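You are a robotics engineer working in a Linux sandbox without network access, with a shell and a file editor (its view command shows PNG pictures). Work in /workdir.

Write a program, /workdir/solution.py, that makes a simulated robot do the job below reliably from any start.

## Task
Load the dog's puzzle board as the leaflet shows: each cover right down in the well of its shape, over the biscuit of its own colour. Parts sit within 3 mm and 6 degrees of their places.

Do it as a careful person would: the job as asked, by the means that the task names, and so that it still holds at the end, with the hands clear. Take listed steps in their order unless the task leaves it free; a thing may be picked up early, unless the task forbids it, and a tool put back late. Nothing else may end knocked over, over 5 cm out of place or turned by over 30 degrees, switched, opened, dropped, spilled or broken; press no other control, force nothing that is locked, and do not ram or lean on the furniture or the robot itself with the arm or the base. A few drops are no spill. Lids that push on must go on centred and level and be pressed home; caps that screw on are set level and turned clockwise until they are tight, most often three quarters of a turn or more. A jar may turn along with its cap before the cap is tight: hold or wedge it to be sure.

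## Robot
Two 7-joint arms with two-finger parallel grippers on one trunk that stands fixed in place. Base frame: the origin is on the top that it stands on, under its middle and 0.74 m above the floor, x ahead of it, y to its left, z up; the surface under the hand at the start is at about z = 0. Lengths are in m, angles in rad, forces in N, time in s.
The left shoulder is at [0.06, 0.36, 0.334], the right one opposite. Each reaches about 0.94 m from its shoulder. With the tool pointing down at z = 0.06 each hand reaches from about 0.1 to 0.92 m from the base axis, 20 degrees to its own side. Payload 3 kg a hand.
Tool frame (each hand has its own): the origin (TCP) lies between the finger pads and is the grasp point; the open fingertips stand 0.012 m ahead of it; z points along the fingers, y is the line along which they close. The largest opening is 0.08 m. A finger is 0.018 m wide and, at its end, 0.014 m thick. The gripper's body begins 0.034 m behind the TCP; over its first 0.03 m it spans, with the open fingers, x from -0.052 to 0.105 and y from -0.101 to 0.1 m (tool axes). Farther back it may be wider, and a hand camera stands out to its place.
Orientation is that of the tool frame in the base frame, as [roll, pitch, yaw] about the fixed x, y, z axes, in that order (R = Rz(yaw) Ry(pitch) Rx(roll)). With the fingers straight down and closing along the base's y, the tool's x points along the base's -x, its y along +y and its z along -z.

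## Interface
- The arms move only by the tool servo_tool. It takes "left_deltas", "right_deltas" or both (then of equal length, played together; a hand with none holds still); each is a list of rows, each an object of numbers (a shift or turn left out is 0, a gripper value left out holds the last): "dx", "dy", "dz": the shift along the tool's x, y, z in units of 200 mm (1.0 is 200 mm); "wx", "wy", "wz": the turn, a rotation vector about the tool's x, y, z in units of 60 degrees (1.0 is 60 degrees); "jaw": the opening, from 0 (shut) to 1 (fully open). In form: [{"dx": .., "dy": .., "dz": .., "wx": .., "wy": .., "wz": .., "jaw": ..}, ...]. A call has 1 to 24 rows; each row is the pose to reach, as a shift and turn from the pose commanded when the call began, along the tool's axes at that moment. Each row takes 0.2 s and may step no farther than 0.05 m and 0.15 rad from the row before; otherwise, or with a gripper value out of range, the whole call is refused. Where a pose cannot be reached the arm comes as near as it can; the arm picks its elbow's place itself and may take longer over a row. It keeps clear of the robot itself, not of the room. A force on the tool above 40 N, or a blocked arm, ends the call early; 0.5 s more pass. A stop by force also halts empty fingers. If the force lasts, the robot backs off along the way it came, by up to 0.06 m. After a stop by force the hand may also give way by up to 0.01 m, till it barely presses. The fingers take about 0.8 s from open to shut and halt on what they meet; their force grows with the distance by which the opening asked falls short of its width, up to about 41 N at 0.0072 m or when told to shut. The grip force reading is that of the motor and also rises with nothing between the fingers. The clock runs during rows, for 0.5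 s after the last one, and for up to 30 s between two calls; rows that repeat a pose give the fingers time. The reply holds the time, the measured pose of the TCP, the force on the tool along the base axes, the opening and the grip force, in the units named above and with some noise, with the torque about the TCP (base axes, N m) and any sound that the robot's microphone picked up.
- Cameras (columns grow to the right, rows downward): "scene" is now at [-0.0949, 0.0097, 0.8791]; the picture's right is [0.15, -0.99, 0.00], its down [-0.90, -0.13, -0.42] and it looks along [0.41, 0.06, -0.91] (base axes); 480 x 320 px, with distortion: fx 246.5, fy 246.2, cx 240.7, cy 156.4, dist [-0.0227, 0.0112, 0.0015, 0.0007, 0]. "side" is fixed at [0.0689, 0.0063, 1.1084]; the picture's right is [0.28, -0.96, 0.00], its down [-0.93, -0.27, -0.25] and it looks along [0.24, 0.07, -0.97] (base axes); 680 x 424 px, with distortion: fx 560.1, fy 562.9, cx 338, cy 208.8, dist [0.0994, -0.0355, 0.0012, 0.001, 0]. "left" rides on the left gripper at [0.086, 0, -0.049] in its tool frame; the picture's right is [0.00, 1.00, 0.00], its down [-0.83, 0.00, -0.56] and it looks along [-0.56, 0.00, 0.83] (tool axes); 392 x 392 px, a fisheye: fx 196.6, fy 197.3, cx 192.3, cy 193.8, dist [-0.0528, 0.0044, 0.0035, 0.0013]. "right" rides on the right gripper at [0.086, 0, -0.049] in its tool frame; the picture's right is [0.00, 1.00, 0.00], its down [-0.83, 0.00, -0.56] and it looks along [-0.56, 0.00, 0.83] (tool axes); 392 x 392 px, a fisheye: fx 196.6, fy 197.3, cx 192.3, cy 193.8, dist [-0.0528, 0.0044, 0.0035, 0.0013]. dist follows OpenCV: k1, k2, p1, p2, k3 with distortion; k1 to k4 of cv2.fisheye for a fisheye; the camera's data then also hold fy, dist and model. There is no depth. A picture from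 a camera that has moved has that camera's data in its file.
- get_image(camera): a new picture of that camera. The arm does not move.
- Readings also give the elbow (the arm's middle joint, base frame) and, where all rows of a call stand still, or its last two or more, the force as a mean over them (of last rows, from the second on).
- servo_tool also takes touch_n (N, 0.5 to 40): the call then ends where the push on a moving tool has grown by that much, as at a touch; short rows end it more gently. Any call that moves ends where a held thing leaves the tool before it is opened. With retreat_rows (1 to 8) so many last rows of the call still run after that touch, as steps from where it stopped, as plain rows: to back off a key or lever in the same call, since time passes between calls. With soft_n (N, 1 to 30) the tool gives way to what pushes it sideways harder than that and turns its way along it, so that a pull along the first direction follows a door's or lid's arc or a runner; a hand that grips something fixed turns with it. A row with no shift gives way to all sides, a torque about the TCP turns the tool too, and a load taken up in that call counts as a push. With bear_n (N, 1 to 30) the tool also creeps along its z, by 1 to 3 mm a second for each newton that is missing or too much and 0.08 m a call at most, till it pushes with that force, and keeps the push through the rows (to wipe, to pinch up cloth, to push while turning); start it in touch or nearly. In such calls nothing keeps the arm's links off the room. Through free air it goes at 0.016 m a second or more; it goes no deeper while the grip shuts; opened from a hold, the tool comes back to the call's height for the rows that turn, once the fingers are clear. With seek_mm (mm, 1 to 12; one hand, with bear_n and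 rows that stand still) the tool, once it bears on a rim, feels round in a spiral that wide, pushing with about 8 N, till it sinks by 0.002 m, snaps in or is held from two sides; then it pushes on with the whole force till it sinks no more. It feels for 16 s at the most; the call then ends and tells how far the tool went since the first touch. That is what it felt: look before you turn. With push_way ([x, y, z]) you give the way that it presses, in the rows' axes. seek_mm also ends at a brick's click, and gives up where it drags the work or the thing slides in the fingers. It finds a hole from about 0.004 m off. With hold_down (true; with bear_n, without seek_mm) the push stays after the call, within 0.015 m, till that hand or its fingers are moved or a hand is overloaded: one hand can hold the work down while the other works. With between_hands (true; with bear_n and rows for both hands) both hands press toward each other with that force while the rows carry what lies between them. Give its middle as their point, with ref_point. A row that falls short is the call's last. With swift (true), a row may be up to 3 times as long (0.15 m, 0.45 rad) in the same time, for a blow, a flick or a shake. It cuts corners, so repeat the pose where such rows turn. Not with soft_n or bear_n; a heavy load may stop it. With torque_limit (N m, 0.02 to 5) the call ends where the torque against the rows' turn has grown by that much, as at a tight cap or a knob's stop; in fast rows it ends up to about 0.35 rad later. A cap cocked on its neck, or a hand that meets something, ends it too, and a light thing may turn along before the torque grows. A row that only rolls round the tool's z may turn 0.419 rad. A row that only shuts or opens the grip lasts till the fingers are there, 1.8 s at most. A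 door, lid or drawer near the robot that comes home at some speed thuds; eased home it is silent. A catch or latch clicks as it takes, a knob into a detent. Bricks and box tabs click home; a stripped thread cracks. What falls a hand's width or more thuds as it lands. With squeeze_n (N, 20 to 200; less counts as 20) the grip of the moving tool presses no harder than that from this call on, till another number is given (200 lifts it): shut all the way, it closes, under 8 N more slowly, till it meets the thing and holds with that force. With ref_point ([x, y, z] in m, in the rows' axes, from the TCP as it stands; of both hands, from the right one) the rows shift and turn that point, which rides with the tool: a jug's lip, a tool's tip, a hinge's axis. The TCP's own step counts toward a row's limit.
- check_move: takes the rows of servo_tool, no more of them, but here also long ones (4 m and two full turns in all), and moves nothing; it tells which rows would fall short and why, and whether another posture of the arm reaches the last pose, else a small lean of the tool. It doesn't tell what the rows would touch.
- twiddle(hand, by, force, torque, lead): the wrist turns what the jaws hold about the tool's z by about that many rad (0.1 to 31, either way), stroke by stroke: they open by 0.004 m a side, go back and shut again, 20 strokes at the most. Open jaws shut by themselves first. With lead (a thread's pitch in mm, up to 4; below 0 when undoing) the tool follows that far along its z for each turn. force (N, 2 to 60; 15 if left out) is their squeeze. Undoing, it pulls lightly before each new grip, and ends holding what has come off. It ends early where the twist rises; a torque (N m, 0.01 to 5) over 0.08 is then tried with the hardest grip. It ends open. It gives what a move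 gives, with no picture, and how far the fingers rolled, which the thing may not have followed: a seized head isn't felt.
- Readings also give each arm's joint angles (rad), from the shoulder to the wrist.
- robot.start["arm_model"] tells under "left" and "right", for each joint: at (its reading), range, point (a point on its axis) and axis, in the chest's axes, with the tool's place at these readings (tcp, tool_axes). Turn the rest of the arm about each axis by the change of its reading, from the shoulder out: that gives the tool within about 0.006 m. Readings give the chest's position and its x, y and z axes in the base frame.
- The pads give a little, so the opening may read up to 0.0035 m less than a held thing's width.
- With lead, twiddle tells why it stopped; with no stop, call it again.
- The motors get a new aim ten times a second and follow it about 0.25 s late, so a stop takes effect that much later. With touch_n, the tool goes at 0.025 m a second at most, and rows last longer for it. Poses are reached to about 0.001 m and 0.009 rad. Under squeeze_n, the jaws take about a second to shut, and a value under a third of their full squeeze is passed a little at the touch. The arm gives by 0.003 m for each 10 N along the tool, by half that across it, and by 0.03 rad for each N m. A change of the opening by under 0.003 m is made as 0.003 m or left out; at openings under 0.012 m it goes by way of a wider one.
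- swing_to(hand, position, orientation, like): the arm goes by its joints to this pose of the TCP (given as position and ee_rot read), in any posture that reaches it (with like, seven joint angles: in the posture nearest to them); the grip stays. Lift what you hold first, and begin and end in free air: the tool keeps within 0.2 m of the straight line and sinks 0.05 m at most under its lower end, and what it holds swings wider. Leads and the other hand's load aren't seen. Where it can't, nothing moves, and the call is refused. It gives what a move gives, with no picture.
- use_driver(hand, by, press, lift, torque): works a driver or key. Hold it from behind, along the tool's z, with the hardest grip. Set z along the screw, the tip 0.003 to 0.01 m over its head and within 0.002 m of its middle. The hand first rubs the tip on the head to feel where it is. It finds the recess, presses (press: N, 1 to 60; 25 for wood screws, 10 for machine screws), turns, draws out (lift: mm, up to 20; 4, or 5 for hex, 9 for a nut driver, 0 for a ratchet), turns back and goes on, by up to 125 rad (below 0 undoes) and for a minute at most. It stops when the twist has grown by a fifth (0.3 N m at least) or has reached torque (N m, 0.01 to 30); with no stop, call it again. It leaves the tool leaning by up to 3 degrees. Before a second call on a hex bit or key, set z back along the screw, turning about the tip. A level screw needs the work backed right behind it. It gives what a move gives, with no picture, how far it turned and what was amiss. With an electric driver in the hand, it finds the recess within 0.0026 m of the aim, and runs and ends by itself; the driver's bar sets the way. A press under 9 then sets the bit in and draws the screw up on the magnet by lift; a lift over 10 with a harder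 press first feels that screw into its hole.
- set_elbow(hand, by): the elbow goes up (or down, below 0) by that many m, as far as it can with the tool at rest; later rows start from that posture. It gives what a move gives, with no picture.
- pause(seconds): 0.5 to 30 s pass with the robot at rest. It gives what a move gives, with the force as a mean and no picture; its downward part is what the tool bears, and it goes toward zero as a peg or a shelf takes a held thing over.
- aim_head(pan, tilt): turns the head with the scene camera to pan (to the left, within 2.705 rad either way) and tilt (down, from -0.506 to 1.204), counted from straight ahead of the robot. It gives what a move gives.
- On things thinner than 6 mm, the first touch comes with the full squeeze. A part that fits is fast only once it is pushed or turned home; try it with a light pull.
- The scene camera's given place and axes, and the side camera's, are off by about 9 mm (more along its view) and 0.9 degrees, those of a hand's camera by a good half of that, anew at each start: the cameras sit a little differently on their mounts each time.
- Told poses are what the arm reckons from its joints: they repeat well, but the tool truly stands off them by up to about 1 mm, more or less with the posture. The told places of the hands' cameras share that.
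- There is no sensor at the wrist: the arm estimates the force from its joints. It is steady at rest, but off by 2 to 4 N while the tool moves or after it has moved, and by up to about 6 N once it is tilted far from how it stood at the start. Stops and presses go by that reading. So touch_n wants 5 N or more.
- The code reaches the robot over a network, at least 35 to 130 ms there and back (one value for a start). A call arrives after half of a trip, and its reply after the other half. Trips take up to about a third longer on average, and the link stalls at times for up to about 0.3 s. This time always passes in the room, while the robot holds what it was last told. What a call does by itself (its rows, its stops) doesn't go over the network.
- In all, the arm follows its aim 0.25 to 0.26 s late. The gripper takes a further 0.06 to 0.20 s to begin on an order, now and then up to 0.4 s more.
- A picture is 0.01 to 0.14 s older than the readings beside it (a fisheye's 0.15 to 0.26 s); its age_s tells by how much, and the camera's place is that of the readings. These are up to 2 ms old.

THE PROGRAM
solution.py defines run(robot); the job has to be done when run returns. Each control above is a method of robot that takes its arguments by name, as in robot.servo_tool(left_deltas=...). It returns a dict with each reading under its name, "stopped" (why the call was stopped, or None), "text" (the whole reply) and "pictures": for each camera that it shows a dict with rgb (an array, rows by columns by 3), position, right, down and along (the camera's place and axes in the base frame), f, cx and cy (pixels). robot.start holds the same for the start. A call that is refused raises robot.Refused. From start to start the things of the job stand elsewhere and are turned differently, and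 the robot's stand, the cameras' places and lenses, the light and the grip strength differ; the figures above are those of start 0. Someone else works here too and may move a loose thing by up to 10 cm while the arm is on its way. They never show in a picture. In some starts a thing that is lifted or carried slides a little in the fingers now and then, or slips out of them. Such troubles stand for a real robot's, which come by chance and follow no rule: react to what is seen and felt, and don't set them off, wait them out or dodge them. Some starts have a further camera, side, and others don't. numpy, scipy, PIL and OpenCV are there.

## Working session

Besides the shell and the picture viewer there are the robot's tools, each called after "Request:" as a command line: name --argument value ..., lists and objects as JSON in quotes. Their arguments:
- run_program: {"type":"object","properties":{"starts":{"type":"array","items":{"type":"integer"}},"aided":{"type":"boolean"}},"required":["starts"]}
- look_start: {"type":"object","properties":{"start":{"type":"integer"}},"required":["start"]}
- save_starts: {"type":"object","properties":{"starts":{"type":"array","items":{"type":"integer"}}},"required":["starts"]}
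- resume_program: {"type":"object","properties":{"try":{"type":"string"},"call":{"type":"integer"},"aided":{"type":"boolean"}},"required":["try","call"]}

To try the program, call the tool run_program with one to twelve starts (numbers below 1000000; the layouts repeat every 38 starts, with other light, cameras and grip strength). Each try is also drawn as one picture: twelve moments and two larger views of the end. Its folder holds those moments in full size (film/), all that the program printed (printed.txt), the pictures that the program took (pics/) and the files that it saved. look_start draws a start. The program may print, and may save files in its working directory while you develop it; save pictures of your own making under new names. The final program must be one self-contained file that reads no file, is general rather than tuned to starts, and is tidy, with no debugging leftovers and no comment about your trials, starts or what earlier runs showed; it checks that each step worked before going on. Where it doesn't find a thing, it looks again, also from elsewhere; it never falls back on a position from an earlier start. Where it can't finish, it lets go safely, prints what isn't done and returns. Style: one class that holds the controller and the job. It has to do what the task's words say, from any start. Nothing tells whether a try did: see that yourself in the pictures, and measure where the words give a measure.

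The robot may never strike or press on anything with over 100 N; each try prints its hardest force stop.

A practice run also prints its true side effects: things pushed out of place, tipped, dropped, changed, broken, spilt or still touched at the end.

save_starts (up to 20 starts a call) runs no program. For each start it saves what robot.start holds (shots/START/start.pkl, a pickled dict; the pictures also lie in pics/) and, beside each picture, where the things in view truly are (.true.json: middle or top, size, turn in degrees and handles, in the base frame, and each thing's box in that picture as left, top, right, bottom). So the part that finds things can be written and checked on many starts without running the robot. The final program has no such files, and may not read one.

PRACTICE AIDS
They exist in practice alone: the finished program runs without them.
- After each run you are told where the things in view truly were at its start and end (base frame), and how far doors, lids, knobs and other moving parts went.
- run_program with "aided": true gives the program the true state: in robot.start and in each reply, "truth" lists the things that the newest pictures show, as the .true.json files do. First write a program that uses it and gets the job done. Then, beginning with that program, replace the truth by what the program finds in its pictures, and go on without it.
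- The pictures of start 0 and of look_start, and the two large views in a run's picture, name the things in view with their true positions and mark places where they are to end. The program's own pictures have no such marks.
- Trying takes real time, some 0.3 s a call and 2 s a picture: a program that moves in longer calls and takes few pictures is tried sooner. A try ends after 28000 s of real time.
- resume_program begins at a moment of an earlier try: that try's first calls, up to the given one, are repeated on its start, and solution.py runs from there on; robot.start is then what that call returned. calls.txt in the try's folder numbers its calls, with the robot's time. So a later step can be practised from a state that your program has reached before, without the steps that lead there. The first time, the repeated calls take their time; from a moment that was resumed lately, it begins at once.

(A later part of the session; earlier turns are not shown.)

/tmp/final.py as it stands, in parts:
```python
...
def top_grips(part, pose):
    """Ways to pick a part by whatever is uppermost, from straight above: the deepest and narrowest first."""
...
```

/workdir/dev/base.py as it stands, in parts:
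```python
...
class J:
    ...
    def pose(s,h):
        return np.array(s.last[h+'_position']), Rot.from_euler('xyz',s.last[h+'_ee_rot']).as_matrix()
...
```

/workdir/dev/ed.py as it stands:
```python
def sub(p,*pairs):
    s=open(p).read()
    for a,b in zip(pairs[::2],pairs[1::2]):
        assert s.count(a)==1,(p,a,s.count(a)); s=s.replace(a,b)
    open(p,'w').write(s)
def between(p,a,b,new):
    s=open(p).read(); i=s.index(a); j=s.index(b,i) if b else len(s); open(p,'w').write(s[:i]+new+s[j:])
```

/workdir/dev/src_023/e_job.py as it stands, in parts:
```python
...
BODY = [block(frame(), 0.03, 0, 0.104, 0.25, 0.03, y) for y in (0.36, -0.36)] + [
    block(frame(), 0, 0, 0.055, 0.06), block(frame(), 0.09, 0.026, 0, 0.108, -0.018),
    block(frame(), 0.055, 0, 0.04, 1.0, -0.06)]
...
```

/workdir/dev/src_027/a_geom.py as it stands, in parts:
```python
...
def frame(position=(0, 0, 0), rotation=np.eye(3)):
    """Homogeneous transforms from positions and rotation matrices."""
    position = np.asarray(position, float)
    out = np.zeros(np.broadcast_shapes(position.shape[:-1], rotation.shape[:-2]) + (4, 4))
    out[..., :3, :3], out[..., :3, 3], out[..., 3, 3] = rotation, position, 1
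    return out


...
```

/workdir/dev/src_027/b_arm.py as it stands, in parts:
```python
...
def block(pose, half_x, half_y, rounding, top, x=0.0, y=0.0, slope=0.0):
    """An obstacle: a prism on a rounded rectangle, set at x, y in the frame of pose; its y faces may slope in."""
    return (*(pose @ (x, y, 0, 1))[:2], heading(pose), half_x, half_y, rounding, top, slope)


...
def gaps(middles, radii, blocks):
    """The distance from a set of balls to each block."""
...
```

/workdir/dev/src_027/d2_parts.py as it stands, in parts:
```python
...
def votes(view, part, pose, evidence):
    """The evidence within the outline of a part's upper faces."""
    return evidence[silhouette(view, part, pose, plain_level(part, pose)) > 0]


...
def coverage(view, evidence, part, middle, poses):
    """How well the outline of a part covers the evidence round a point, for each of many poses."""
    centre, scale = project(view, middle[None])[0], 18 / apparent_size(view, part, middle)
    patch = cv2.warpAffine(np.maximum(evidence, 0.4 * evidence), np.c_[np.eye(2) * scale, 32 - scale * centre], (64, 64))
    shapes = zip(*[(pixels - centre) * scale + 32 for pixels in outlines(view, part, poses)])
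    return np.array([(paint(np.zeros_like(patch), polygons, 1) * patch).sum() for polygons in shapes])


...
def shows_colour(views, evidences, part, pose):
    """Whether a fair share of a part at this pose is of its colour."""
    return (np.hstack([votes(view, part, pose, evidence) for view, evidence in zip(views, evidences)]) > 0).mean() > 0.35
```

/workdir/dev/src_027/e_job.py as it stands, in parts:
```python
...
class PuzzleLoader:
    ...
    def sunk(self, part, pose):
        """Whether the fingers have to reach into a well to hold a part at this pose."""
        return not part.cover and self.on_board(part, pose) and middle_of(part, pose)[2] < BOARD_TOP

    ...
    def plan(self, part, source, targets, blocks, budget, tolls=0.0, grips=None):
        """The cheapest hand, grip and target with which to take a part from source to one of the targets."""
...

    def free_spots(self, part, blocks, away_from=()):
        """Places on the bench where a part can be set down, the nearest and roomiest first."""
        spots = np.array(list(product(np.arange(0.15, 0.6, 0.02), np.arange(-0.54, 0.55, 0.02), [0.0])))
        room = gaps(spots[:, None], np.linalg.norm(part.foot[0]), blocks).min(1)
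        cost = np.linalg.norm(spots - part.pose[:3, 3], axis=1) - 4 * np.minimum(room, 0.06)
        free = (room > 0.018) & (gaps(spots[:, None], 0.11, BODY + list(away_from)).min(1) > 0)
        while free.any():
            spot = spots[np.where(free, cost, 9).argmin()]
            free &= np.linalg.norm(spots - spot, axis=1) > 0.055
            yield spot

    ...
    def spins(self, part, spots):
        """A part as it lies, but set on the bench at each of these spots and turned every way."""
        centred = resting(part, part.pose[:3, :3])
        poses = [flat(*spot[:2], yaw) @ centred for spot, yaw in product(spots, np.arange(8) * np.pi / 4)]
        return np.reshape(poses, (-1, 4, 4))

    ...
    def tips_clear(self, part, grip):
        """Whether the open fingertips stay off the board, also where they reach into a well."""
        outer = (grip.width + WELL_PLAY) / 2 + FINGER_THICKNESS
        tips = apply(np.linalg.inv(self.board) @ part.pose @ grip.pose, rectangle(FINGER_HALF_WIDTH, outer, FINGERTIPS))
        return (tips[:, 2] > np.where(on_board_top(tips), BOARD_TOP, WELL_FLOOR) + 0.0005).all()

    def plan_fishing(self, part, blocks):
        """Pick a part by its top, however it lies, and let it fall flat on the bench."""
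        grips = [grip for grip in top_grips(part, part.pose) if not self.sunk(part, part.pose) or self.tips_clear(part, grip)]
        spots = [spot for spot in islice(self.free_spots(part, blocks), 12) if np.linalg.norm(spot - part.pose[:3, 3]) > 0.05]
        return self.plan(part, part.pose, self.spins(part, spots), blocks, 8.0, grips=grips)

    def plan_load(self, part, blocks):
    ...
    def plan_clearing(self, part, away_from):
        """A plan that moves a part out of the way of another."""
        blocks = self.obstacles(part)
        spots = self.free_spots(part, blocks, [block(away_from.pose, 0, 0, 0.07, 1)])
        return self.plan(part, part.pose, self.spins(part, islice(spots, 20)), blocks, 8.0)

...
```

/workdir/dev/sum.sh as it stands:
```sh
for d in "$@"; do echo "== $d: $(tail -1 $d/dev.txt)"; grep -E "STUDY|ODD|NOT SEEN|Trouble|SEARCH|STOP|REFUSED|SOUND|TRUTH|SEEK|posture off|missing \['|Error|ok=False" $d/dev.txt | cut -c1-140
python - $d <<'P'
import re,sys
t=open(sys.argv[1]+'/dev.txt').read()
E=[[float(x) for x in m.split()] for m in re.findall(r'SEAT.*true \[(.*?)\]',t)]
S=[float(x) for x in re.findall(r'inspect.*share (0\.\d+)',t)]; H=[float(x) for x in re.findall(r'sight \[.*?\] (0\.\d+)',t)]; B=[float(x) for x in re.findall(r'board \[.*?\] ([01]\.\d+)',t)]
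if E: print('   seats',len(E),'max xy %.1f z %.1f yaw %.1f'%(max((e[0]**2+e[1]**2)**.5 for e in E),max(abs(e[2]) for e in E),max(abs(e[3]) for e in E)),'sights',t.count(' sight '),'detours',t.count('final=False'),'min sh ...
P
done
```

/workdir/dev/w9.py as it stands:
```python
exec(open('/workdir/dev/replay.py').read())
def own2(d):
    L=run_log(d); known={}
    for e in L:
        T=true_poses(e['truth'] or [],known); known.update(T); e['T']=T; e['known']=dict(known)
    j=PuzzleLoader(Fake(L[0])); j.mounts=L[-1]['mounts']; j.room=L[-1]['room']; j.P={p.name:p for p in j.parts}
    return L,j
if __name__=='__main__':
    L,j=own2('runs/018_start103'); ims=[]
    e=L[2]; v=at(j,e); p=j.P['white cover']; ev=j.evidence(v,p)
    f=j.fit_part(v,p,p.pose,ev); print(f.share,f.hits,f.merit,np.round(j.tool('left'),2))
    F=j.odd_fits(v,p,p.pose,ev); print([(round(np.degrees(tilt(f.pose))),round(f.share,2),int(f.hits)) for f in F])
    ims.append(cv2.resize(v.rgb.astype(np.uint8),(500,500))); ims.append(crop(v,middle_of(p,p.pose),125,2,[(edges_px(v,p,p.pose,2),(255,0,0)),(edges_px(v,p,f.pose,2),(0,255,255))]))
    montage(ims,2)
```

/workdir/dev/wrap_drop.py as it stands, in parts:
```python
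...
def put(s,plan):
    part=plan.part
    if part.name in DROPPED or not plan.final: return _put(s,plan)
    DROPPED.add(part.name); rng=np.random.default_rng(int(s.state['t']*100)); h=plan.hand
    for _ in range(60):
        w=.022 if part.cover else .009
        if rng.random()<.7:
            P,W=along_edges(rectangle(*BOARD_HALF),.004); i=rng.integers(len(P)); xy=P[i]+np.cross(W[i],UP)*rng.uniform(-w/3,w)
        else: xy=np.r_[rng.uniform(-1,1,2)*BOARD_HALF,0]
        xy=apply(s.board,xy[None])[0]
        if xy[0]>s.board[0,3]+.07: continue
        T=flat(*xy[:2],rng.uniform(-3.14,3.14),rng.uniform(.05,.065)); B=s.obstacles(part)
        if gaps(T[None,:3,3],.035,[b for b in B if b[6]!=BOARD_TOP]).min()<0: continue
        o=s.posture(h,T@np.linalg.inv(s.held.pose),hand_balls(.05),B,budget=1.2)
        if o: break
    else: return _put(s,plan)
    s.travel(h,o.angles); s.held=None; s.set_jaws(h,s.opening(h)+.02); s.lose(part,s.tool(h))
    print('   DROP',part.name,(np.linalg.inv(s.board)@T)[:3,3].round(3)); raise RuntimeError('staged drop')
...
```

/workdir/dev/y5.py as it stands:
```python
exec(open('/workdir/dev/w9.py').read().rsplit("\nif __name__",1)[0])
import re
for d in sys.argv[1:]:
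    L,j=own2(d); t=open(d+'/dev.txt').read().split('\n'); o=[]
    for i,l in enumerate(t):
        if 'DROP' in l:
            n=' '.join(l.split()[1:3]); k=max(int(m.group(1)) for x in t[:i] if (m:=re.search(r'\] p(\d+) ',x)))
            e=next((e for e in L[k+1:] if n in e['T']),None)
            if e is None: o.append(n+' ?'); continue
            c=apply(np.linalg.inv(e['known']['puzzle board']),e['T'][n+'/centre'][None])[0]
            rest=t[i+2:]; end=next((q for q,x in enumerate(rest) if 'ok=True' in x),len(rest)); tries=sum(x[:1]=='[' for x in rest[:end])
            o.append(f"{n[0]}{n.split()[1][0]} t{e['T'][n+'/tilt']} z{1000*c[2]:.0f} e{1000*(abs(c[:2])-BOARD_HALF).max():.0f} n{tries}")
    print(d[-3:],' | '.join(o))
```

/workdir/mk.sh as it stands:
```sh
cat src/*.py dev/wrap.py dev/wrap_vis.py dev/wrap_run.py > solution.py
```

```bash
cd /workdir && python - <<'P'
exec(open('dev/ed.py').read())
sub('src/d2_parts.py',
"""    patch = cv2.warpAffine(np.maximum(evidence, 0.4 * evidence), np.c_[np.eye(2) * scale, 32 - scale * centre], (64, 64))
""","""    lenient = np.maximum(evidence, 0.4 * evidence)
    patch = cv2.warpAffine(lenient, np.c_[np.eye(2) * scale, 32 - scale * centre], (64, 64))
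""",
"""    return (np.hstack([votes(view, part, pose, evidence) for view, evidence in zip(views, evidences)]) > 0).mean() > 0.35
""","""    said = np.hstack([votes(view, part, pose, evidence) for view, evidence in zip(views, evidences)])
    return np.count_nonzero(said > 0) > 0.35 * len(said)
""")
sub('src/e_job.py',
"""        grips = [grip for grip in top_grips(part, part.pose) if not self.sunk(part, part.pose) or self.tips_clear(part, grip)]
        spots = [spot for spot in islice(self.free_spots(part, blocks), 12) if np.linalg.norm(spot - part.pose[:3, 3]) > 0.05]
        return self.plan(part, part.pose, self.spins(part, spots), blocks, 8.0, grips=grips)
""","""        grips = top_grips(part, part.pose)
        if self.sunk(part, part.pose):
            grips = [grip for grip in grips if self.tips_clear(part, grip)]
        spots = islice(self.free_spots(part, blocks, [block(part.pose, 0, 0, -0.06, 1)]), 12)
        return self.plan(part, part.pose, self.spins(part, spots), blocks, 8.0, grips=grips)
""")
P
python - <<'P'
import numpy as np
exec(open('/workdir/src/a_geom.py').read()); exec(open('/workdir/src/b_arm.py').read())
print(gaps(np.array([[[0.04,0,0.]],[[0.06,0,0]],[[0.0,0,0]]]),0.11,[block(frame(),0,0,-0.06,1)]))
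P
```

```text
[[-0.01]
 [ 0.01]
 [-0.05]]
```

```bash
cd /workdir && python - <<'P'
exec(open('dev/ed.py').read())
sub('src/e_job.py',
"""    def free_spots(self, part, blocks, away_from=()):
        \"\"\"Places on the bench where a part can be set down, the nearest and roomiest first.\"\"\"
""","""    def free_spots(self, part, blocks, shunned=np.eye(4), by=0.0):
        \"\"\"Places on the bench, some way off a shunned pose, to set a part down; the nearest and roomiest first.\"\"\"
""",
"""        free = (room > 0.018) & (gaps(spots[:, None], 0.11, BODY + list(away_from)).min(1) > 0)
""","""        free = (room > 0.018) & (gaps(spots[:, None], 0.11, BODY).min(1) > 0)
        free &= np.linalg.norm((spots - shunned[:3, 3])[:, :2], axis=1) > by
""",
"self.free_spots(part, blocks, [block(part.pose, 0, 0, -0.06, 1)])","self.free_spots(part, blocks, part.pose, 0.05)",
"self.free_spots(part, blocks, [block(away_from.pose, 0, 0, 0.07, 1)])","self.free_spots(part, blocks, away_from.pose, 0.18)")
sub('dev/wrap_drop.py',"if rng.random()<.7:","if rng.random()<.5:")
P
grep -n "free_spots" src/*.py dev/wrap*.py | cut -c1-140; sh mk.sh && cat dev/wrap_drop.py >> solution.py && python -c "import ast;ast.parse(open('solution.py').read())"; tail -30 solution.py | head -14
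```

```text
src/e_job.py:163:    def free_spots(self, part, blocks, shunned=np.eye(4), by=0.0):
src/e_job.py:178:        for spot in self.free_spots(part, blocks):
src/e_job.py:204:        lying = self.spins(part, islice(self.free_spots(part, blocks), 9))
src/e_job.py:219:        spots = islice(self.free_spots(part, blocks, part.pose, 0.05), 12)
src/e_job.py:237:        spots = self.free_spots(part, blocks, away_from.pose, 0.18)
dev/wrap_stage.py:8:            T=np.array([flat(*sp[:2],y)@resting(part,part.tipped[k]) for sp in islice(s.free_spots(part,B),6) for y in n
    spy=Spy(robot); t0=time.process_time(); out=io.StringIO()
    try:
        with contextlib.redirect_stdout(out):
            job=Dev(spy); spy.job=job
            try: job.work()
            except Exception: traceback.print_exc(file=out)
    finally:
        pickle.dump(spy.log,open('log.pkl','wb')); open('dev.txt','w').write(out.getvalue())
        print('\n'.join([l[:150] for l in out.getvalue().split('\n') if l and l[0] not in ' ['][-8:]))
        print('cpu',round(time.process_time()-t0),'calls',spy.n,'pics',len(spy.log))
DROPPED=set(); _put=Dev.put; _load=Dev.load
def put(s,plan):
    part=plan.part
    if part.name in DROPPED or not plan.final: return _put(s,plan)
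```

Request:
run_program --starts '[120,121,122,123]' --aided true

```text
start 120: the program ran to its end; ended at 3953 s after 2336 calls; force stops 0; side effects: none; picture: runs/027_start120/film.png
truly, at the start (base frame, m): puzzle board middle [0.385, -0.05, 0.013], turned -90.0 degrees; bone biscuit middle [0.258, -0.271, 0.008], turned -92.0 degrees; round cover middle [0.489, 0.169, 0.028], turned -44.0 degrees; bone biscuit middle [0.245, 0.144, 0.008], turned 10.0 degrees; square cover middle [0.414, -0.296, 0.028], turned -155.0 degrees; bone biscuit middle [0.31, -0.365, 0.008], turned -98.0 degrees; six-sided cover middle [0.36, 0.211, 0.028], turned -126.0 degrees; bone biscuit middle [0.155, -0.104, 0.008], turned 112.0 degrees; three-sided cover middle [0.409, -0.461, 0.028], turned -16.0 degrees; bone biscuit middle [0.254, 0.259, 0.008], turned 105.0 degrees; five-sided cover middle [0.346, 0.448, 0.028], turned 132.0 degrees; leaflet middle [0.655, -0.029, 0.133], turned -89.0 degrees; dog leads carton middle [0.62, -0.49, 0.045], turned -88.0 degrees; dog toys carton middle [0.615, 0.4, 0.045], turned -93.0 degrees
truly, at the end (base frame, m): puzzle board middle [0.386, -0.05, 0.013], turned -90.0 degrees; bone biscuit middle [0.442, 0.051, 0.016], turned 84.0 degrees; round cover middle [0.435, 0.052, 0.044], turned 147.0 degrees; bone biscuit middle [0.436, -0.05, 0.016], turned -90.0 degrees; square cover middle [0.436, -0.051, 0.044], turned 0.0 degrees; bone biscuit middle [0.435, -0.151, 0.016], turned 91.0 degrees; six-sided cover middle [0.436, -0.152, 0.044], turned 150.0 degrees; bone biscuit middle [0.427, 0.054, 0.027], turned 72.0 degrees; three-sided cover middle [0.409, -0.461, 0.028], turned -16.0 degrees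; bone biscuit middle [0.324, 0.008, 0.016], turned -175.0 degrees; five-sided cover middle [0.346, 0.448, 0.028], turned 132.0 degrees
Trouble: the left hand met something above the white biscuit
Trouble: the right hand met something above the white biscuit
Trouble: the right hand met something above the white biscuit
Trouble: the left hand met something above the white biscuit
Trouble: the left hand met something above the white biscuit
Trouble: the right hand met something above the white biscuit
Trouble: the yellow biscuit is nowhere to be seen
Not in place: white biscuit, yellow biscuit, white cover, yellow cover
cpu 164 calls 2336 pics 376

start 121: the program ran to its end; ended at 923 s after 694 calls; force stops 0; side effects: none; picture: runs/027_start121/film.png
truly, at the start (base frame, m): puzzle board middle [0.405, 0.052, 0.013], turned -84.0 degrees; bone biscuit middle [0.358, -0.236, 0.008], turned 36.0 degrees; round cover middle [0.366, 0.275, 0.028], turned -86.0 degrees; bone biscuit middle [0.178, 0.194, 0.008], turned 131.0 degrees; square cover middle [0.449, -0.186, 0.028], turned -102.0 degrees; bone biscuit middle [0.234, -0.179, 0.008], turned 165.0 degrees; six-sided cover middle [0.426, 0.378, 0.028], turned -76.0 degrees; bone biscuit middle [0.337, -0.16, 0.008], turned 100.0 degrees; three-sided cover middle [0.441, -0.339, 0.028], turned 49.0 degrees; bone biscuit middle [0.3, 0.421, 0.008], turned 66.0 degrees; five-sided cover middle [0.442, 0.501, 0.028], turned 127.0 degrees; leaflet middle [0.665, 0.032, 0.133], turned -91.0 degrees; dog toys carton middle [0.615, 0.5, 0.045], turned -93.0 degrees; dog leads carton middle [0.62, -0.39, 0.045], turned -88.0 degrees
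truly, at the end (base frame, m): puzzle board middle [0.404, 0.051, 0.013], turned -83.0 degrees; bone biscuit middle [0.442, 0.159, 0.016], turned 97.0 degrees; round cover middle [0.442, 0.159, 0.044], turned -64.0 degrees; bone biscuit middle [0.454, 0.057, 0.016], turned -83.0 degrees; square cover middle [0.454, 0.057, 0.044], turned 7.0 degrees; bone biscuit middle [0.463, -0.044, 0.017], turned 106.0 degrees; six-sided cover middle [0.427, 0.38, 0.028], turned -78.0 degrees; bone biscuit middle [0.336, 0.104, 0.016], turned 96.0 degrees; three-sided cover middle [0.331, 0.092, 0.044], turned 156.0 degrees; bone biscuit middle [0.36, -0.014, 0.016], turned -83.0 degrees; five-sided cover middle [0.363, -0.015, 0.044], turned -83.0 degrees
Trouble: staged drop
Trouble: the green cover doesn't lie as it seemed to
Trouble: the white cover slipped out of the fingers
Trouble: the white cover doesn't lie as it seemed to
Trouble: the yellow cover slipped out of the fingers
Trouble: no grip reaches the black biscuit
Trouble: no grip reaches the black biscuit
Not in place: black biscuit, black cover
cpu 106 calls 694 pics 93

start 122: the program ran to its end; ended at 1403 s after 916 calls; force stops 0; side effects: none; picture: runs/027_start122/film.png
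truly, at the start (base frame, m): puzzle board middle [0.236, -0.045, 0.013], turned -2.0 degrees; bone biscuit middle [0.03, -0.189, 0.008], turned -121.0 degrees; round cover middle [0.268, 0.124, 0.028], turned 100.0 degrees; bone biscuit middle [0.179, 0.122, 0.008], turned -135.0 degrees; square cover middle [0.243, -0.287, 0.028], turned -133.0 degrees; bone biscuit middle [0.197, -0.356, 0.008], turned 173.0 degrees; six-sided cover middle [0.287, 0.236, 0.028], turned -72.0 degrees; bone biscuit middle [0.242, -0.209, 0.008], turned 68.0 degrees; three-sided cover middle [0.267, -0.447, 0.028], turned -171.0 degrees; bone biscuit middle [0.084, 0.217, 0.008], turned -167.0 degrees; five-sided cover middle [0.243, 0.407, 0.028], turned 27.0 degrees; leaflet middle [0.519, 0.008, 0.133], turned -89.0 degrees; dog toys carton middle [0.465, 0.45, 0.045], turned -93.0 degrees; dog leads carton middle [0.47, -0.44, 0.045], turned -88.0 degrees
truly, at the end (base frame, m): puzzle board middle [0.236, -0.045, 0.013], turned -2.0 degrees; bone biscuit middle [0.136, 0.009, 0.016], turned -3.0 degrees; round cover middle [0.136, 0.009, 0.044], turned -75.0 degrees; bone biscuit middle [0.238, 0.005, 0.016], turned 177.0 degrees; square cover middle [0.238, 0.005, 0.044], turned 178.0 degrees; bone biscuit middle [0.339, 0.001, 0.016], turned 177.0 degrees; six-sided cover middle [0.341, 0.001, 0.044], turned 117.0 degrees; bone biscuit middle [0.173, -0.104, 0.016], turned 178.0 degrees; three-sided cover middle [0.183, -0.111, 0.044], turned -123.0 degrees; bone biscuit middle [0.293, -0.1, 0.016], turned -2.0 degrees; five-sided cover middle [0.297, -0.099, 0.044], turned -75.0 degrees
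Trouble: staged drop
Trouble: staged drop
Trouble: the red cover doesn't lie as it seemed to
Trouble: the left hand met something above the red cover
Trouble: staged drop
Trouble: staged drop
Trouble: staged drop
The board is loaded.
cpu 162 calls 916 pics 118

start 123: the program ran to its end; ended at 929 s after 653 calls; force stops 1, the hardest at 40 N; side effects: none; picture: runs/027_start123/film.png
truly, at the start (base frame, m): puzzle board middle [0.435, -0.05, 0.013], turned -90.0 degrees; bone biscuit middle [0.157, -0.215, 0.008], turned -45.0 degrees; round cover middle [0.45, 0.176, 0.028], turned 153.0 degrees; bone biscuit middle [0.283, 0.129, 0.008], turned -146.0 degrees; square cover middle [0.587, -0.276, 0.028], turned 79.0 degrees; bone biscuit middle [0.238, -0.359, 0.008], turned -130.0 degrees; six-sided cover middle [0.438, 0.276, 0.028], turned -72.0 degrees; bone biscuit middle [0.282, -0.213, 0.008], turned 99.0 degrees; three-sided cover middle [0.435, -0.376, 0.028], turned -3.0 degrees; bone biscuit middle [0.274, 0.184, 0.008], turned -176.0 degrees; five-sided cover middle [0.478, 0.383, 0.028], turned 133.0 degrees; leaflet middle [0.691, -0.005, 0.133], turned -84.0 degrees; dog toys carton middle [0.665, 0.4, 0.045], turned -93.0 degrees; dog leads carton middle [0.67, -0.49, 0.045], turned -88.0 degrees
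truly, at the end (base frame, m): puzzle board middle [0.434, -0.05, 0.013], turned -90.0 degrees; bone biscuit middle [0.484, 0.053, 0.016], turned -90.0 degrees; round cover middle [0.484, 0.053, 0.044], turned 114.0 degrees; bone biscuit middle [0.485, -0.05, 0.016], turned 90.0 degrees; square cover middle [0.485, -0.05, 0.044], turned 90.0 degrees; bone biscuit middle [0.485, -0.151, 0.016], turned -90.0 degrees; six-sided cover middle [0.485, -0.152, 0.044], turned 30.0 degrees; bone biscuit middle [0.372, 0.009, 0.016], turned -91.0 degrees; three-sided cover middle [0.366, -0.001, 0.044], turned 150.0 degrees; bone biscuit middle [0.383, -0.11, 0.016], turned -90.0 degrees; five-sided cover middle [0.38, -0.113, 0.044], turned 126.0 degrees
Trouble: the black cover slipped out of the fingers
Trouble: staged drop
Trouble: staged drop
Trouble: the green cover doesn't lie as it seemed to
Trouble: staged drop
Trouble: staged drop
Trouble: the yellow cover doesn't lie as it seemed to
The board is loaded.
cpu 60 calls 653 pics 95
```

```bash
cd /workdir; python dev/y5.py runs/027*; bash dev/sum.sh runs/027_start121 runs/027_start123 | cut -c1-150; echo; grep -v "down:" runs/027_start120/dev.txt | cut -c1-150 | head -90
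```

```text
120 bb t0 z8 e45 n2 | rb t180 z8 e64 n3 | gb t0 z34 e-44 n1 | wb t0 z16 e-51 n30 | yb t0 z34 e-13 n20 | bc t6 z53 e-55 n1 | rc t0 z54 e-44 n1 | gc t124 z23 e143 n3
121 bb t90 z17 e-58 n5 | rb t0 z8 e12 n3 | gb t180 z8 e44 n9 | wb t180 z8 e65 n6 | yb t90 z9 e18 n3 | rc t65 z35 e32 n2 | gc t124 z23 e68 n4
122 bb t0 z34 e-80 n1 | rb t180 z8 e19 n8 | gb t0 z34 e-76 n1 | wb t0 z34 e-11 n1 | yb t0 z34 e-40 n1 | bc t0 z54 e-3 n1 | rc t120 z22 e63 n5 | gc t0 z54 e-86 n1 | wc t0 z54 e-7 n1 | yc t0 z28 e66 n1
123 bb t180 z8 e48 n3 | rb t0 z34 e-60 n1 | gb t0 z34 e-39 n1 | wb t0 z8 e99 n1 | yb t0 z34 e-16 n1 | bc t0 z54 e-50 n2 | rc t0 z54 e-53 n1 | gc t124 z23 e129 n3 | wc t0 z54 e-0 n1 | yc t119 z16 e127 n3
== runs/027_start121: Not in place: black biscuit, black cover
Trouble: staged drop
   [60] p11 STUDY black biscuit was 0 est tilt 88 true 90 [ 0.463 -0.044  0.017] err [-0.5  0.6  1.4] best 0.71
Trouble: no grip reaches the black biscuit
Trouble: staged drop
   [101] p18 STUDY red biscuit was 0 est tilt 0 true 0 [0.269 0.183 0.008] err [ 0.2 -0.3  0.1] best 0.82
   [108] p19 inspect ODD est tilt 90 true 0 [0.269 0.183 0.008] centre err [ 0.3 -0.2  0.7] share 0.67 upright 1.0
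Trouble: the red biscuit doesn't lie as it seemed to
   [122] p23 STUDY red biscuit was 90 est tilt 0 true 0 [0.269 0.183 0.008] err [ 0.4 -0.4  0.1] best 0.78
Trouble: staged drop
   [192] p31 inspect ODD est tilt 0 true 180 [0.243 0.109 0.008] centre err [0.1 0.7 0.2] share 0.83 upright 0.83
   [209] p33 inspect ODD est tilt 0 true 180 [0.443 0.159 0.016] centre err [-0.6  0.5  0.2] share 0.76 upright 0.76
Trouble: staged drop
   [286] TRUTH moved white biscuit 77 mm from [ 0.399 -0.176  0.   ] to [ 0.335 -0.218  0.   ] turn 23 tilt 180
   [286] p38 inspect ODD est tilt 0 true 180 [ 0.335 -0.218  0.008] centre err [-0.7 -0.6  0.2] share 0.86 upright 0.86
   [290] p39 inspect ODD est tilt 0 true 180 [ 0.335 -0.218  0.008] centre err [-0.3 -0.1  0.2] share 0.86 upright 0.86
   [307] p41 inspect ODD est tilt 0 true 180 [ 0.36  -0.014  0.016] centre err [-0.6 -0.1  0.2] share 0.84 upright 0.85
Trouble: staged drop
   [337] p46 STUDY yellow biscuit was 0 est tilt 86 true 90 [ 0.294 -0.098  0.009] err [-0.7  0.6  1.1] best 0.82
   [344] p47 inspect ODD est tilt 86 true 90 [ 0.294 -0.098  0.009] centre err [-1.5  0.4  1.1] share 0.65 upright None
   [357] p48 inspect ODD est tilt 90 true 90 [ 0.21  -0.038  0.009] centre err [-0.8 -2.1 -0.3] share 0.83 upright 0.67
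   [361] p49 inspect ODD est tilt 90 true 90 [ 0.21  -0.038  0.009] centre err [-1.  -1.8 -0.3] share 0.73 upright 0.59
Trouble: staged drop
   [418] TRUTH moved green cover 9 mm from [0.366 0.275 0.   ] to [0.364 0.284 0.   ] turn -3 tilt 0
   [428] p58 STUDY red cover was 0 est tilt 64 true 65 [0.365 0.24  0.035] err [-0. -1.  0.] best 0.8
   [435] p59 inspect ODD est tilt 64 true 65 [0.365 0.24  0.035] centre err [ 0.4  0.6 -0.4] share 0.7 upright None
Trouble: staged drop
   [499] p67 inspect ODD est tilt 126 true 124 [0.372 0.277 0.023] centre err [ 0.3 -0.3  0.1] share 0.75 upright 0.39
Trouble: the green cover doesn't lie as it seemed to
   [508] p69 inspect ODD est tilt 124 true 124 [0.372 0.277 0.023] centre err [-0.5  1.5  0.5] share 0.61 upright 0.32
   [520] p70 inspect ODD est tilt 126 true 124 [0.268 0.296 0.023] centre err [0.7 1.2 1.3] share 0.76 upright 0.36
   [525] p71 inspect ODD est tilt 123 true 124 [0.268 0.296 0.023] centre err [-1.3  0.  -2.2] share 0.82 upright 0.38
   [571] STOP swing_to stopped (left hand): the held thing left the tool; the commanded pose is now the measured one
Trouble: the white cover slipped out of the fingers
   [581] p78 inspect ODD est tilt 122 true 122 [0.476 0.592 0.024] centre err [-0.5 -2.3  1.7] share 0.69 upright 0.23
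Trouble: the white cover doesn't lie as it seemed to
   [593] p80 inspect ODD est tilt 122 true 122 [0.476 0.592 0.024] centre err [-0.9 -4.7 -1.1] share 0.85 upright 0.34
   [653] STOP swing_to stopped (right hand): the held thing left the tool; the commanded pose is now the measured one
Trouble: the yellow cover slipped out of the fingers
Trouble: no grip reaches the black biscuit
Trouble: no grip reaches the black biscuit
   seats 6 max xy 1.3 z 0.0 yaw 1.0 sights 8 detours 11 min shares 0.61 0.62 0.93 None 0
== runs/027_start123: The board is loaded.
Trouble: staged drop
   [67] p11 inspect ODD est tilt 0 true 180 [ 0.333 -0.258  0.008] centre err [-0.8  0.   0.2] share 0.83 upright 0.83
   [84] p13 inspect ODD est tilt 0 true 180 [ 0.485 -0.151  0.016] centre err [-0.2 -1.2  0.1] share 0.68 upright 0.69
Trouble: staged drop
   [115] p18 STUDY red biscuit was 0 est tilt 0 true 0 [ 0.385 -0.056  0.034] err [-0.1  0.7  0.1] best 0.87
   [119] p19 inspect SEAT est [-99.6  -5.1  18.   39.5] ok=False true [-100.   -6.   18.   39.] share 0.83 err [-0.3  0.8  0.   0.1] tilt 0
Trouble: staged drop
   [182] p28 STUDY green biscuit was 0 est tilt 0 true 0 [0.396 0.071 0.034] err [-0.1  0.6  0.1] best 0.83
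   [186] p29 inspect SEAT est [-89.5  19.8  18.  -52.2] ok=False true [-89.  19.  18. -52.] share 0.83 err [-1.  -0.5  0.  -0.5] tilt 0
Trouble: staged drop
Trouble: staged drop
   [276] p41 STUDY yellow biscuit was 0 est tilt 0 true 0 [ 0.479 -0.194  0.034] err [-0.9  0.2  0.1] best 0.81
   [283] p42 inspect SEAT est [ 104.7 -205.1   18.    89.7] ok=False true [ 106. -204.   18.  -90.] share 0.85 err [-0.5 -0.4 -0.  -0.7] til
Trouble: staged drop
   [334] p50 STUDY black cover was 0 est tilt 0 true 0 [0.494 0.046 0.054] err [-1.7  0.5 -0.7] best 0.75
   [338] p51 inspect SEAT est [ 10.1 198.3  10.   21.3] ok=False true [ 10. 198.  10.  22.] share 0.78 err [-0.5  0.   0.  -0.8] tilt 0
   [343] STOP servo_tool stopped in row 3 (left hand): the held thing left the tool; the commanded pose is now the measured one
Trouble: the black cover slipped out of the fingers
   [358] p55 STUDY black cover was 0 est tilt 7 true 6 [0.491 0.049 0.053] err [-0.8 -0.6 -0.4] best 0.75
   [362] p56 inspect ODD est tilt 7 true 6 [0.491 0.049 0.053] centre err [-1.1 -0.9 -0.4] share 0.72 upright None
Trouble: staged drop
   [416] p64 STUDY red cover was 0 est tilt 0 true 0 [0.491 0.011 0.054] err [-0.9 -0.3 -0.7] best 0.83
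   [423] p65 inspect SEAT est [ 7.3 60.5 10.   1.5] ok=False true [ 7. 61. 10.  2.] share 0.87 err [-0.3  0.4  0.  -0.7] tilt 0
Trouble: staged drop
   [468] p70 inspect ODD est tilt 125 true 124 [ 0.362 -0.339  0.023] centre err [ 0.6 -0.5 -0.3] share 0.72 upright 0.48
Trouble: the green cover doesn't lie as it seemed to
   [476] p72 inspect ODD est tilt 124 true 124 [ 0.362 -0.339  0.023] centre err [-0.7 -0.3 -2.5] share 0.85 upright 0.38
Trouble: staged drop
   [553] p81 STUDY white cover was 0 est tilt 0 true 0 [ 0.439 -0.21   0.054] err [-3.5  5.7 -0.7] best 0.77
   [559] p82 inspect SEAT est [ 53.8 -98.1  10.   27.8] ok=False true [ 54.7 -97.8  10.   28. ] share 0.77 err [-0.6 -0.2  0.  -0.3] tilt 0
Trouble: staged drop
   [603] p87 inspect ODD est tilt 119 true 119 [ 0.197 -0.182  0.016] centre err [12.4 -6.  15.7] share 0.9 upright 0.37
Trouble: the yellow cover doesn't lie as it seemed to
   [612] p89 inspect ODD est tilt 119 true 119 [ 0.197 -0.182  0.016] centre err [12.1 -3.3 14.5] share 0.93 upright 0.31
   [615] STOP servo_tool stopped in row 11 (right hand): the force on the tool passed its limit at 40 N (the readings are from after the sto
   seats 15 max xy 229.9 z 18.0 yaw 90.0 sights 10 detours 4 min shares 0.68 0.64 0.92 None 0

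   survey: missing [] [ 0.7 -0.6] [ 1.1 -0.6]
[28] t=37 black biscuit left final=True cost 1.9 lean 0 w18 sh0
   [35] p7 inspect share 0.86 err [ 1.1  0.2  0.  -0. ] tilt 0
   DROP black biscuit [0.162 0.032 0.057]
Trouble: staged drop
[49] t=69 black biscuit left final=False cost 4.2 lean 0 w18 sh5
   [54] p9 inspect share 0.67 err [ 0.9 -0.2  0.  -0.5] tilt 0
   [68] p10 inspect share 0.76 err [ 0.8  0.4  0.  -0.2] tilt 0
[68] t=94 black biscuit left final=True cost 0.9 lean 0 w18 sh0
   [72] p11 inspect share 0.83 err [ 1.1 -0.2  0.   0.1] tilt 0
   [82] p12 sight [-0.4  0.7 -0.3 -1.6  0.2] 0.72 board [0.7 0.5] 0.96 true [ 1.6  0.2  0.1 -0.5] 1
   [88] p13 inspect SEAT est [-0.3  0.2 -0.   0.8] ok=True true [0. 1. 0. 1.] share 0.8 err [ 0.6 -0.8 -0.  -0.5] tilt 0
[88] t=119 red biscuit right final=True cost 1.1 lean 0 w18 sh0
   [95] p14 inspect share 0.82 err [ 0.6 -0.9  0.  -1.6] tilt 0
   DROP red biscuit [-0.154 -0.114  0.05 ]
Trouble: staged drop
[107] t=149 red biscuit right final=True cost 1.0 lean 0 w18 sh0
   [112] p16 inspect ODD est tilt 0 true 180 [0.211 0.116 0.008] centre err [ 0.1 -1.   0.2] share 0.85 upright 0.85
   [124] p17 sight [-0.5 -0.  -0.3 -1.2 -0. ] 0.71 board [-0.6  0.4] 0.97 true [-0.7 -0.4 -0.2 -0.1] 180
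   [130] p18 inspect ODD est tilt 0 true 180 [ 0.435 -0.05   0.016] centre err [ 1.1 -0.   0.1] share 0.71 upright 0.71
[130] t=173 green biscuit left final=True cost 1.9 lean 0 w18 sh0
   [137] p19 inspect share 0.88 err [ 0.5 -0.2 -0.   0. ] tilt 0
   DROP green biscuit [-0.115 -0.054  0.055]
Trouble: staged drop
   [165] p23 STUDY green biscuit was 0 est tilt 0 true 0 [0.332 0.066 0.034] err [1.1 0.1 0.1] best 0.86
[165] t=220 green biscuit left final=True cost 0.7 lean 0 w18 sh0
   [169] p24 inspect SEAT est [-103.5   14.5   18.   -36.9] ok=False true [-103.   14.   18.  -37.] share 0.8 err [ 0.2 -0.3 -0.  -0.3] tilt 0
   [178] p25 sight [-0.5  0.1 -0.2 -1.2 -0.1] 0.58 board [0.  0.6] 0.94 true [ 0.1 -0.6 -0.5 -0.1] 0
   [184] p26 inspect SEAT est [ 0.8 -1.2 -0.   0. ] ok=True true [ 1. -1.  0.  0.] share 0.77 err [ 0.7 -0.1 -0.  -0.5] tilt 0
[184] t=241 white biscuit right final=True cost 2.2 lean 0 w18 sh0
   [191] p27 inspect share 0.86 err [ 0.7 -1.1  0.  -0.7] tilt 0
   DROP white biscuit [-0.068 -0.057  0.059]
Trouble: staged drop
   [217] p31 STUDY white biscuit was 0 est tilt 0 true 0 [0.326 0.013 0.016] err [0.8 0.3 0.1] best 0.76
[217] t=293 white biscuit left final=True cost 0.7 lean 0 w18 sh0
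   [221] p32 inspect SEAT est [ -6.1 123.2   0.   41.2] ok=False true [ -7. 123.   0.  41.] share 0.77 err [ 0.5  0.3  0.  -0.2] tilt 0
Trouble: the left hand met something above the white biscuit
   [241] p36 STUDY white biscuit was 0 est tilt 0 true 0 [0.326 0.013 0.016] err [1.  0.3 0.1] best 0.75
[241] t=328 white biscuit right final=True cost 0.9 lean 0 w18 sh0
   [248] p37 inspect SEAT est [ -6.2 123.3   0.   41.6] ok=False true [ -7. 123.   0.  41.] share 0.78 err [ 0.5 -0.6  0.   0.2] tilt 0
Trouble: the right hand met something above the white biscuit
   [268] p41 STUDY white biscuit was 0 est tilt 0 true 0 [0.326 0.013 0.016] err [1.3 0.2 0.1] best 0.76
[268] t=368 white biscuit right final=True cost 1.3 lean 0 w18 sh0
   [275] p42 inspect SEAT est [ -5.7 122.8   0.   41.3] ok=False true [ -7. 123.   0.  41.] share 0.8 err [ 1.1 -1.   0.  -0.2] tilt 0
Trouble: the right hand met something above the white biscuit
   [295] p46 STUDY white biscuit was 0 est tilt 0 true 0 [0.326 0.013 0.016] err [1.2 0.4 0.1] best 0.78
[295] t=409 white biscuit left final=True cost 1.3 lean 0 w18 sh0
   [299] p47 inspect SEAT est [ -6.4 123.1  -0.   41.1] ok=False true [ -7. 123.   0.  41.] share 0.8 err [ 0.7 -0.2 -0.  -0.3] tilt 0
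Trouble: the left hand met something above the white biscuit
   [319] p51 STUDY white biscuit was 0 est tilt 0 true 0 [0.326 0.013 0.016] err [1.4 0.8 0.1] best 0.73
[319] t=448 white biscuit left final=True cost 0.7 lean 0 w18 sh0
   [323] p52 inspect SEAT est [ -6.1 123.1   0.   41.6] ok=False true [ -7. 123.   0.  41.] share 0.8 err [0.8 0.2 0.  0.2] tilt 0
Trouble: the left hand met something above the white biscuit
   [343] p56 STUDY white biscuit was 0 est tilt 0 true 0 [0.326 0.013 0.016] err [1.2 0.4 0.1] best 0.77
[343] t=482 white biscuit right final=True cost 0.9 lean 0 w18 sh0
   [350] p57 inspect SEAT est [ -6.2 123.4   0.   42.1] ok=False true [ -7. 123.   0.  41.] share 0.72 err [ 0.4 -0.5  0.   0.7] tilt 0
Trouble: the right hand met something above the white biscuit
   [370] p61 STUDY white biscuit was 0 est tilt 0 true 0 [0.326 0.013 0.016] err [1.1 0.3 0.1] best 0.78
[370] t=522 white biscuit right final=True cost 1.3 lean 0 w18 sh0
   [377] p62 inspect SEAT est [ -5.9 123.    0.   41. ] ok=False true [ -7. 123.   0.  41.] share 0.81 err [ 0.6 -1.1  0.  -0.4] tilt 0
Trouble: the right hand met something above the white biscuit
   [397] p66 STUDY white biscuit was 0 est tilt 0 true 0 [0.326 0.013 0.016] err [1.1 0.4 0.1] best 0.77
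[397] t=562 white biscuit left final=True cost 1.3 lean 0 w18 sh0
   [401] p67 inspect SEAT est [ -6.4 123.2  -0.   41.4] ok=False true [ -7. 123.   0.  41.] share 0.76 err [ 0.7  0.2 -0.   0.1] tilt 0
Trouble: the left hand met something above the white biscuit
   [421] p71 STUDY white biscuit was 0 est tilt 0 true 0 [0.326 0.013 0.016] err [1.3 0.3 0.1] best 0.77
[421] t=602 white biscuit right final=True cost 0.9 lean 0 w18 sh0
   [428] p72 inspect SEAT est [ -6.3 123.5   0.   40.9] ok=False true [ -7. 123.   0.  41.] share 0.77 err [ 0.3 -0.5  0.  -0.5] tilt 0
Trouble: the right hand met something above the white biscuit
   [448] p76 STUDY white biscuit was 0 est tilt 0 true 0 [0.326 0.013 0.016] err [1.2 0.3 0.1] best 0.78
[448] t=643 yellow biscuit left final=True cost 1.4 lean 0 w18 sh0
   [452] p77 inspect share 0.85 err [ 0.6 -0.1  0.  -0.2] tilt 0
   DROP yellow biscuit [-0.148  0.065  0.059]
Trouble: staged drop
   [479] p81 STUDY yellow biscuit was 0 est tilt 0 true 0 [0.451 0.097 0.034] err [1.5 0.3 0.1] best 0.84
[479] t=684 yellow biscuit left final=True cost 0.9 lean 0 w18 sh0
   [483] p82 inspect SEAT est [128.6  86.1  18.  -55.9] ok=False true [128.  87.  18. -55.] share 0.81 err [ 0.9  0.2 -0.  -1.3] tilt 0
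   [493] p83 sight [-0.7  0.3 -0.4 -0.1  0.3] 0.68 board [ 0.2 -1. ] 0.98 true [-0.4 -0.2 -0.6 -0.4] 0
   [499] p84 sight [-1.5  0.5  1.  -2.1  0.1] 0.83 board [ 0.4 -0.1] 0.98 true [ 0.6 -0.4 -0.3 -0.5] 0
   [503] SEEK None l went since the first touch: [-0.0003, 0.002, -0.0001] chest position: [-0.0002, -0.0002, 0.3341] chest axes: [[1.0, 0.0, 0.0001],
   [506] p85 sight [-0.4 -0.1 -0.2 -0.7  0.1] 0.78 board [-0.1 -0.3] 0.98 true [ 1.6 -0.7 -0.1 -0. ] 2
   [510] SEEK None  went since the first touch: [0.0023, -0.0001, -0.0001] chest position: [-0.0002, -0.0002, 0.3341] chest axes: [[1.0, 0.0, 0.0001],
   [513] p86 sight [ 0.3  0.1  0.1 -0.5 -0.1] 0.77 board [0.1 0.5] 0.96 true [ 1.6 -0.4  0.2 -0.5] 2
   [517] SEEK None l went since the first touch: [0.0007, 0.0021, -0.0001] chest position: [-0.0002, -0.0002, 0.3341] chest axes: [[1.0, 0.0, 0.0001],
Trouble: the yellow biscuit doesn't go into its well
[528] t=787 yellow biscuit left final=True cost 0.9 lean 0 w18 sh0
   [533] p88 inspect SEAT est [129.4  85.3  18.  -54.8] ok=False true [129.  86.  18. -55.] share 0.81 err [ 1.2  0.3  0.  -0.2] tilt 0
   [543] p89 sight [-0.8  0.5 -0.1 -0.8  0.5] 0.7 board [ 0.1 -1. ] 0.98 true [-0.4  0.5 -0.2 -0.5] 2
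   [549] p90 sight [-1.5  0.2  0.8 -1.2 -0.1] 0.82 board [ 0.  -0.1] 0.98 true [ 0.4 -0.7  0.4 -1.5] 2
   [553] SEEK None he left tool went since the first touch: [0.0029, 0.0001, 0.0] chest position: [-0.0002, -0.0002, 0.3341] chest axes: [[1.0, 0.0, 0
```

```bash
cd /workdir && tail -16 runs/027_start123/dev.txt | cut -c1-330; sed -n '608,622p' runs/027_start123/calls.txt | cut -c1-200; echo; grep -A14 "red cover doesn't" runs/027_start122/dev.txt | cut -c1-150; grep -B1 -A22 "DROP red biscuit" runs/027_start122/dev.txt | cut -c1-150; cat dev/w9.py | head -40
```

```text
   DROP yellow cover [ 0.118 -0.118  0.052]
Trouble: staged drop
[598] t=846 yellow cover left final=True cost 1.0 lean 0 w22 sh0
   [603] p87 inspect ODD est tilt 119 true 119 [ 0.197 -0.182  0.016] centre err [12.4 -6.  15.7] share 0.9 upright 0.37
Trouble: the yellow cover doesn't lie as it seemed to
[607] t=859 yellow cover right final=False cost 4.5 lean -70 w22 sh6
   [612] p89 inspect ODD est tilt 119 true 119 [ 0.197 -0.182  0.016] centre err [12.1 -3.3 14.5] share 0.93 upright 0.31
   [615] STOP servo_tool stopped in row 11 (right hand): the force on the tool passed its limit at 40 N (the readings are from after the stop); the commanded pose is now the measured one
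   [622] down: left 4.6 [2.0, 1.4, 0.7] opening 0.0204
   [626] p90 inspect share 0.92 err [ 0.5  1.3 -0.   0. ] tilt 0
[626] t=890 yellow cover left final=True cost 0.9 lean 0 w22 sh0
   [632] p91 inspect share 0.84 err [-1.3 -0.1 -0.   0.1] tilt 0
   [643] p92 sight [-1.9 -0.  -0.4 -0.3 -0. ] 0.91 board [ 0.2 -1.1] 0.92 true [-1.6  0.8  0.1  0.2] 0
   [645] down: left 3.4 [-3.0, 1.0, 0.9] opening 0.021
   [649] p93 inspect SEAT est [-0.2  0.5  0.  -0.1] ok=True true [ 0.2 -0.2  0.   0. ] share 0.82 err [-0.7  0.1  0.  -0.3] tilt 0
The board is loaded.
608 862.6 s servo_tool
609 864.6 s swing_to
610 865.6 s swing_to
611 866.8 s pause
612 866.9 s get_image
613 868.6 s servo_tool
614 868.8 s check_move
615 871.8 s servo_tool
616 873.4 s servo_tool
617 874.9 s servo_tool
618 876.1 s swing_to
619 879.0 s swing_to
620 881.9 s swing_to
621 884.9 s servo_tool
622 886.0 s servo_tool

Trouble: the red cover doesn't lie as it seemed to
[623] t=935 red cover left final=False cost 10.8 lean -60 w22 sh5
   [629] p84 inspect ODD est tilt 123 true 120 [ 0.221 -0.218  0.022] centre err [0.8 0.5 1.3] share 0.83 upright 0.56
   [633] down: left 38.9 [-0.2, 1.3, -0.7] opening 0.041
Trouble: the left hand met something above the red cover
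   [640] TRUTH moved red cover 11 mm from [ 0.221 -0.218 -0.014] to [ 0.229 -0.211 -0.014] turn 5 tilt 120
   [650] p88 STUDY red cover was 123 est tilt 120 true 120 [ 0.229 -0.211  0.022] err [-0.1  1.5 -1.4] best 0.69
[650] t=1000 red cover left final=False cost 9.8 lean -60 w52 sh2
   [658] p89 inspect ODD est tilt 122 true 120 [ 0.229 -0.211  0.022] centre err [1.  2.2 0. ] share 0.76 upright None
   [665] down: left 1.0 [3.1, 1.2, -0.5] opening 0.0519
   [669] p90 inspect ODD est tilt 123 true 120 [ 0.288 -0.214  0.022] centre err [-0.6  1.8  2.7] share 0.82 upright 0.54
[669] t=1059 red cover left final=False cost 8.4 lean 90 w52 sh2
   [675] p91 inspect ODD est tilt 120 true 120 [ 0.288 -0.214  0.022] centre err [-0.9 -0.3  1.6] share 0.85 upright 0.33
   [704] down: left 1.5 [0.1, 1.6, 1.7] opening 0.0519
   [708] p92 inspect share 0.88 err [-1.8 -0.6  0.   0.1] tilt 0
   [169] p21 inspect share 0.89 err [ 0.   0.  -0.  -0.4] tilt 0
   DROP red biscuit [-0.038  0.116  0.061]
Trouble: staged drop
   [192] p25 STUDY red biscuit was 0 est tilt 0 true 180 [0.264 0.083 0.008] err [-0.4 -0.7  0.1] best 0.73
[192] t=283 red biscuit right final=False cost 4.2 lean 0 w36 sh0
   [196] REFUSED swing_to it found no way there; nothing moved {'position': [0.05, -0.28, 0.68], 'like': [0.52, -1.22, 0.24, 1.91, -0.03, 2.26, -0.33]
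Trouble: it found no way there; nothing moved
   [209] p29 STUDY red biscuit was 0 est tilt 0 true 180 [0.264 0.083 0.008] err [-0.4 -0.3  0.1] best 0.74
[209] t=314 red biscuit left final=False cost 4.4 lean 0 w36 sh5
   [213] p30 inspect ODD est tilt 90 true 180 [0.264 0.083 0.008] centre err [15.8  6.3  0.7] share 0.76 upright 0.96
Trouble: the red biscuit doesn't lie as it seemed to
[218] t=326 green cover right final=False cost 1.2 lean 0 w22 sh0
   [224] p32 inspect share 0.85 err [-0.9  1.  -0.   0. ] tilt 0
   [239] down: left 1.7 [0.6, -0.1, 2.8] opening 0.0211
   [243] p33 inspect share 0.76 err [-0.1  0.4 -0.   0. ] tilt 0
   [260] p36 STUDY red biscuit was 0 est tilt 0 true 180 [0.264 0.083 0.008] err [-0.4 -0.2  0.1] best 0.77
[260] t=400 red biscuit right final=False cost 3.4 lean 0 w36 sh0
   [268] p37 inspect ODD est tilt 0 true 180 [0.264 0.083 0.008] centre err [-0.1  0.4  0.1] share 0.78 upright 0.78
   [276] down: left 1.9 [1.1, -0.6, 0.9] opening 0.0359
   [280] p38 inspect ODD est tilt 0 true 180 [0.231 0.139 0.008] centre err [-1.   0.8  0.1] share 0.79 upright 0.81
[280] t=429 red biscuit right final=True cost 0.9 lean 0 w18 sh0
   [284] p39 inspect ODD est tilt 0 true 180 [0.231 0.139 0.008] centre err [-0.1  0.2  0.1] share 0.84 upright 0.85
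   [294] p40 sight [-0.5 -0.1  0.2 -0.7  0.5] 0.72 board [-0.5  0. ] 0.99 true [ 0.   0.  -0.1  0.3] 180
   [296] down: left 3.1 [1.0, -1.6, 0.9] opening 0.0164
exec(open('/workdir/dev/replay.py').read())
def own2(d):
    L=run_log(d); known={}
    for e in L:
        T=true_poses(e['truth'] or [],known); known.update(T); e['T']=T; e['known']=dict(known)
    j=PuzzleLoader(Fake(L[0])); j.mounts=L[-1]['mounts']; j.room=L[-1]['room']; j.P={p.name:p for p in j.parts}
    return L,j
if __name__=='__main__':
    L,j=own2('runs/018_start103'); ims=[]
    e=L[2]; v=at(j,e); p=j.P['white cover']; ev=j.evidence(v,p)
    f=j.fit_part(v,p,p.pose,ev); print(f.share,f.hits,f.merit,np.round(j.tool('left'),2))
    F=j.odd_fits(v,p,p.pose,ev); print([(round(np.degrees(tilt(f.pose))),round(f.share,2),int(f.hits)) for f in F])
    ims.append(cv2.resize(v.rgb.astype(np.uint8),(500,500))); ims.append(crop(v,middle_of(p,p.pose),125,2,[(edges_px(v,p,p.pose,2),(255,0,0)),(edges_px(v,p,f.pose,2),(0,255,255))]))
    montage(ims,2)
```

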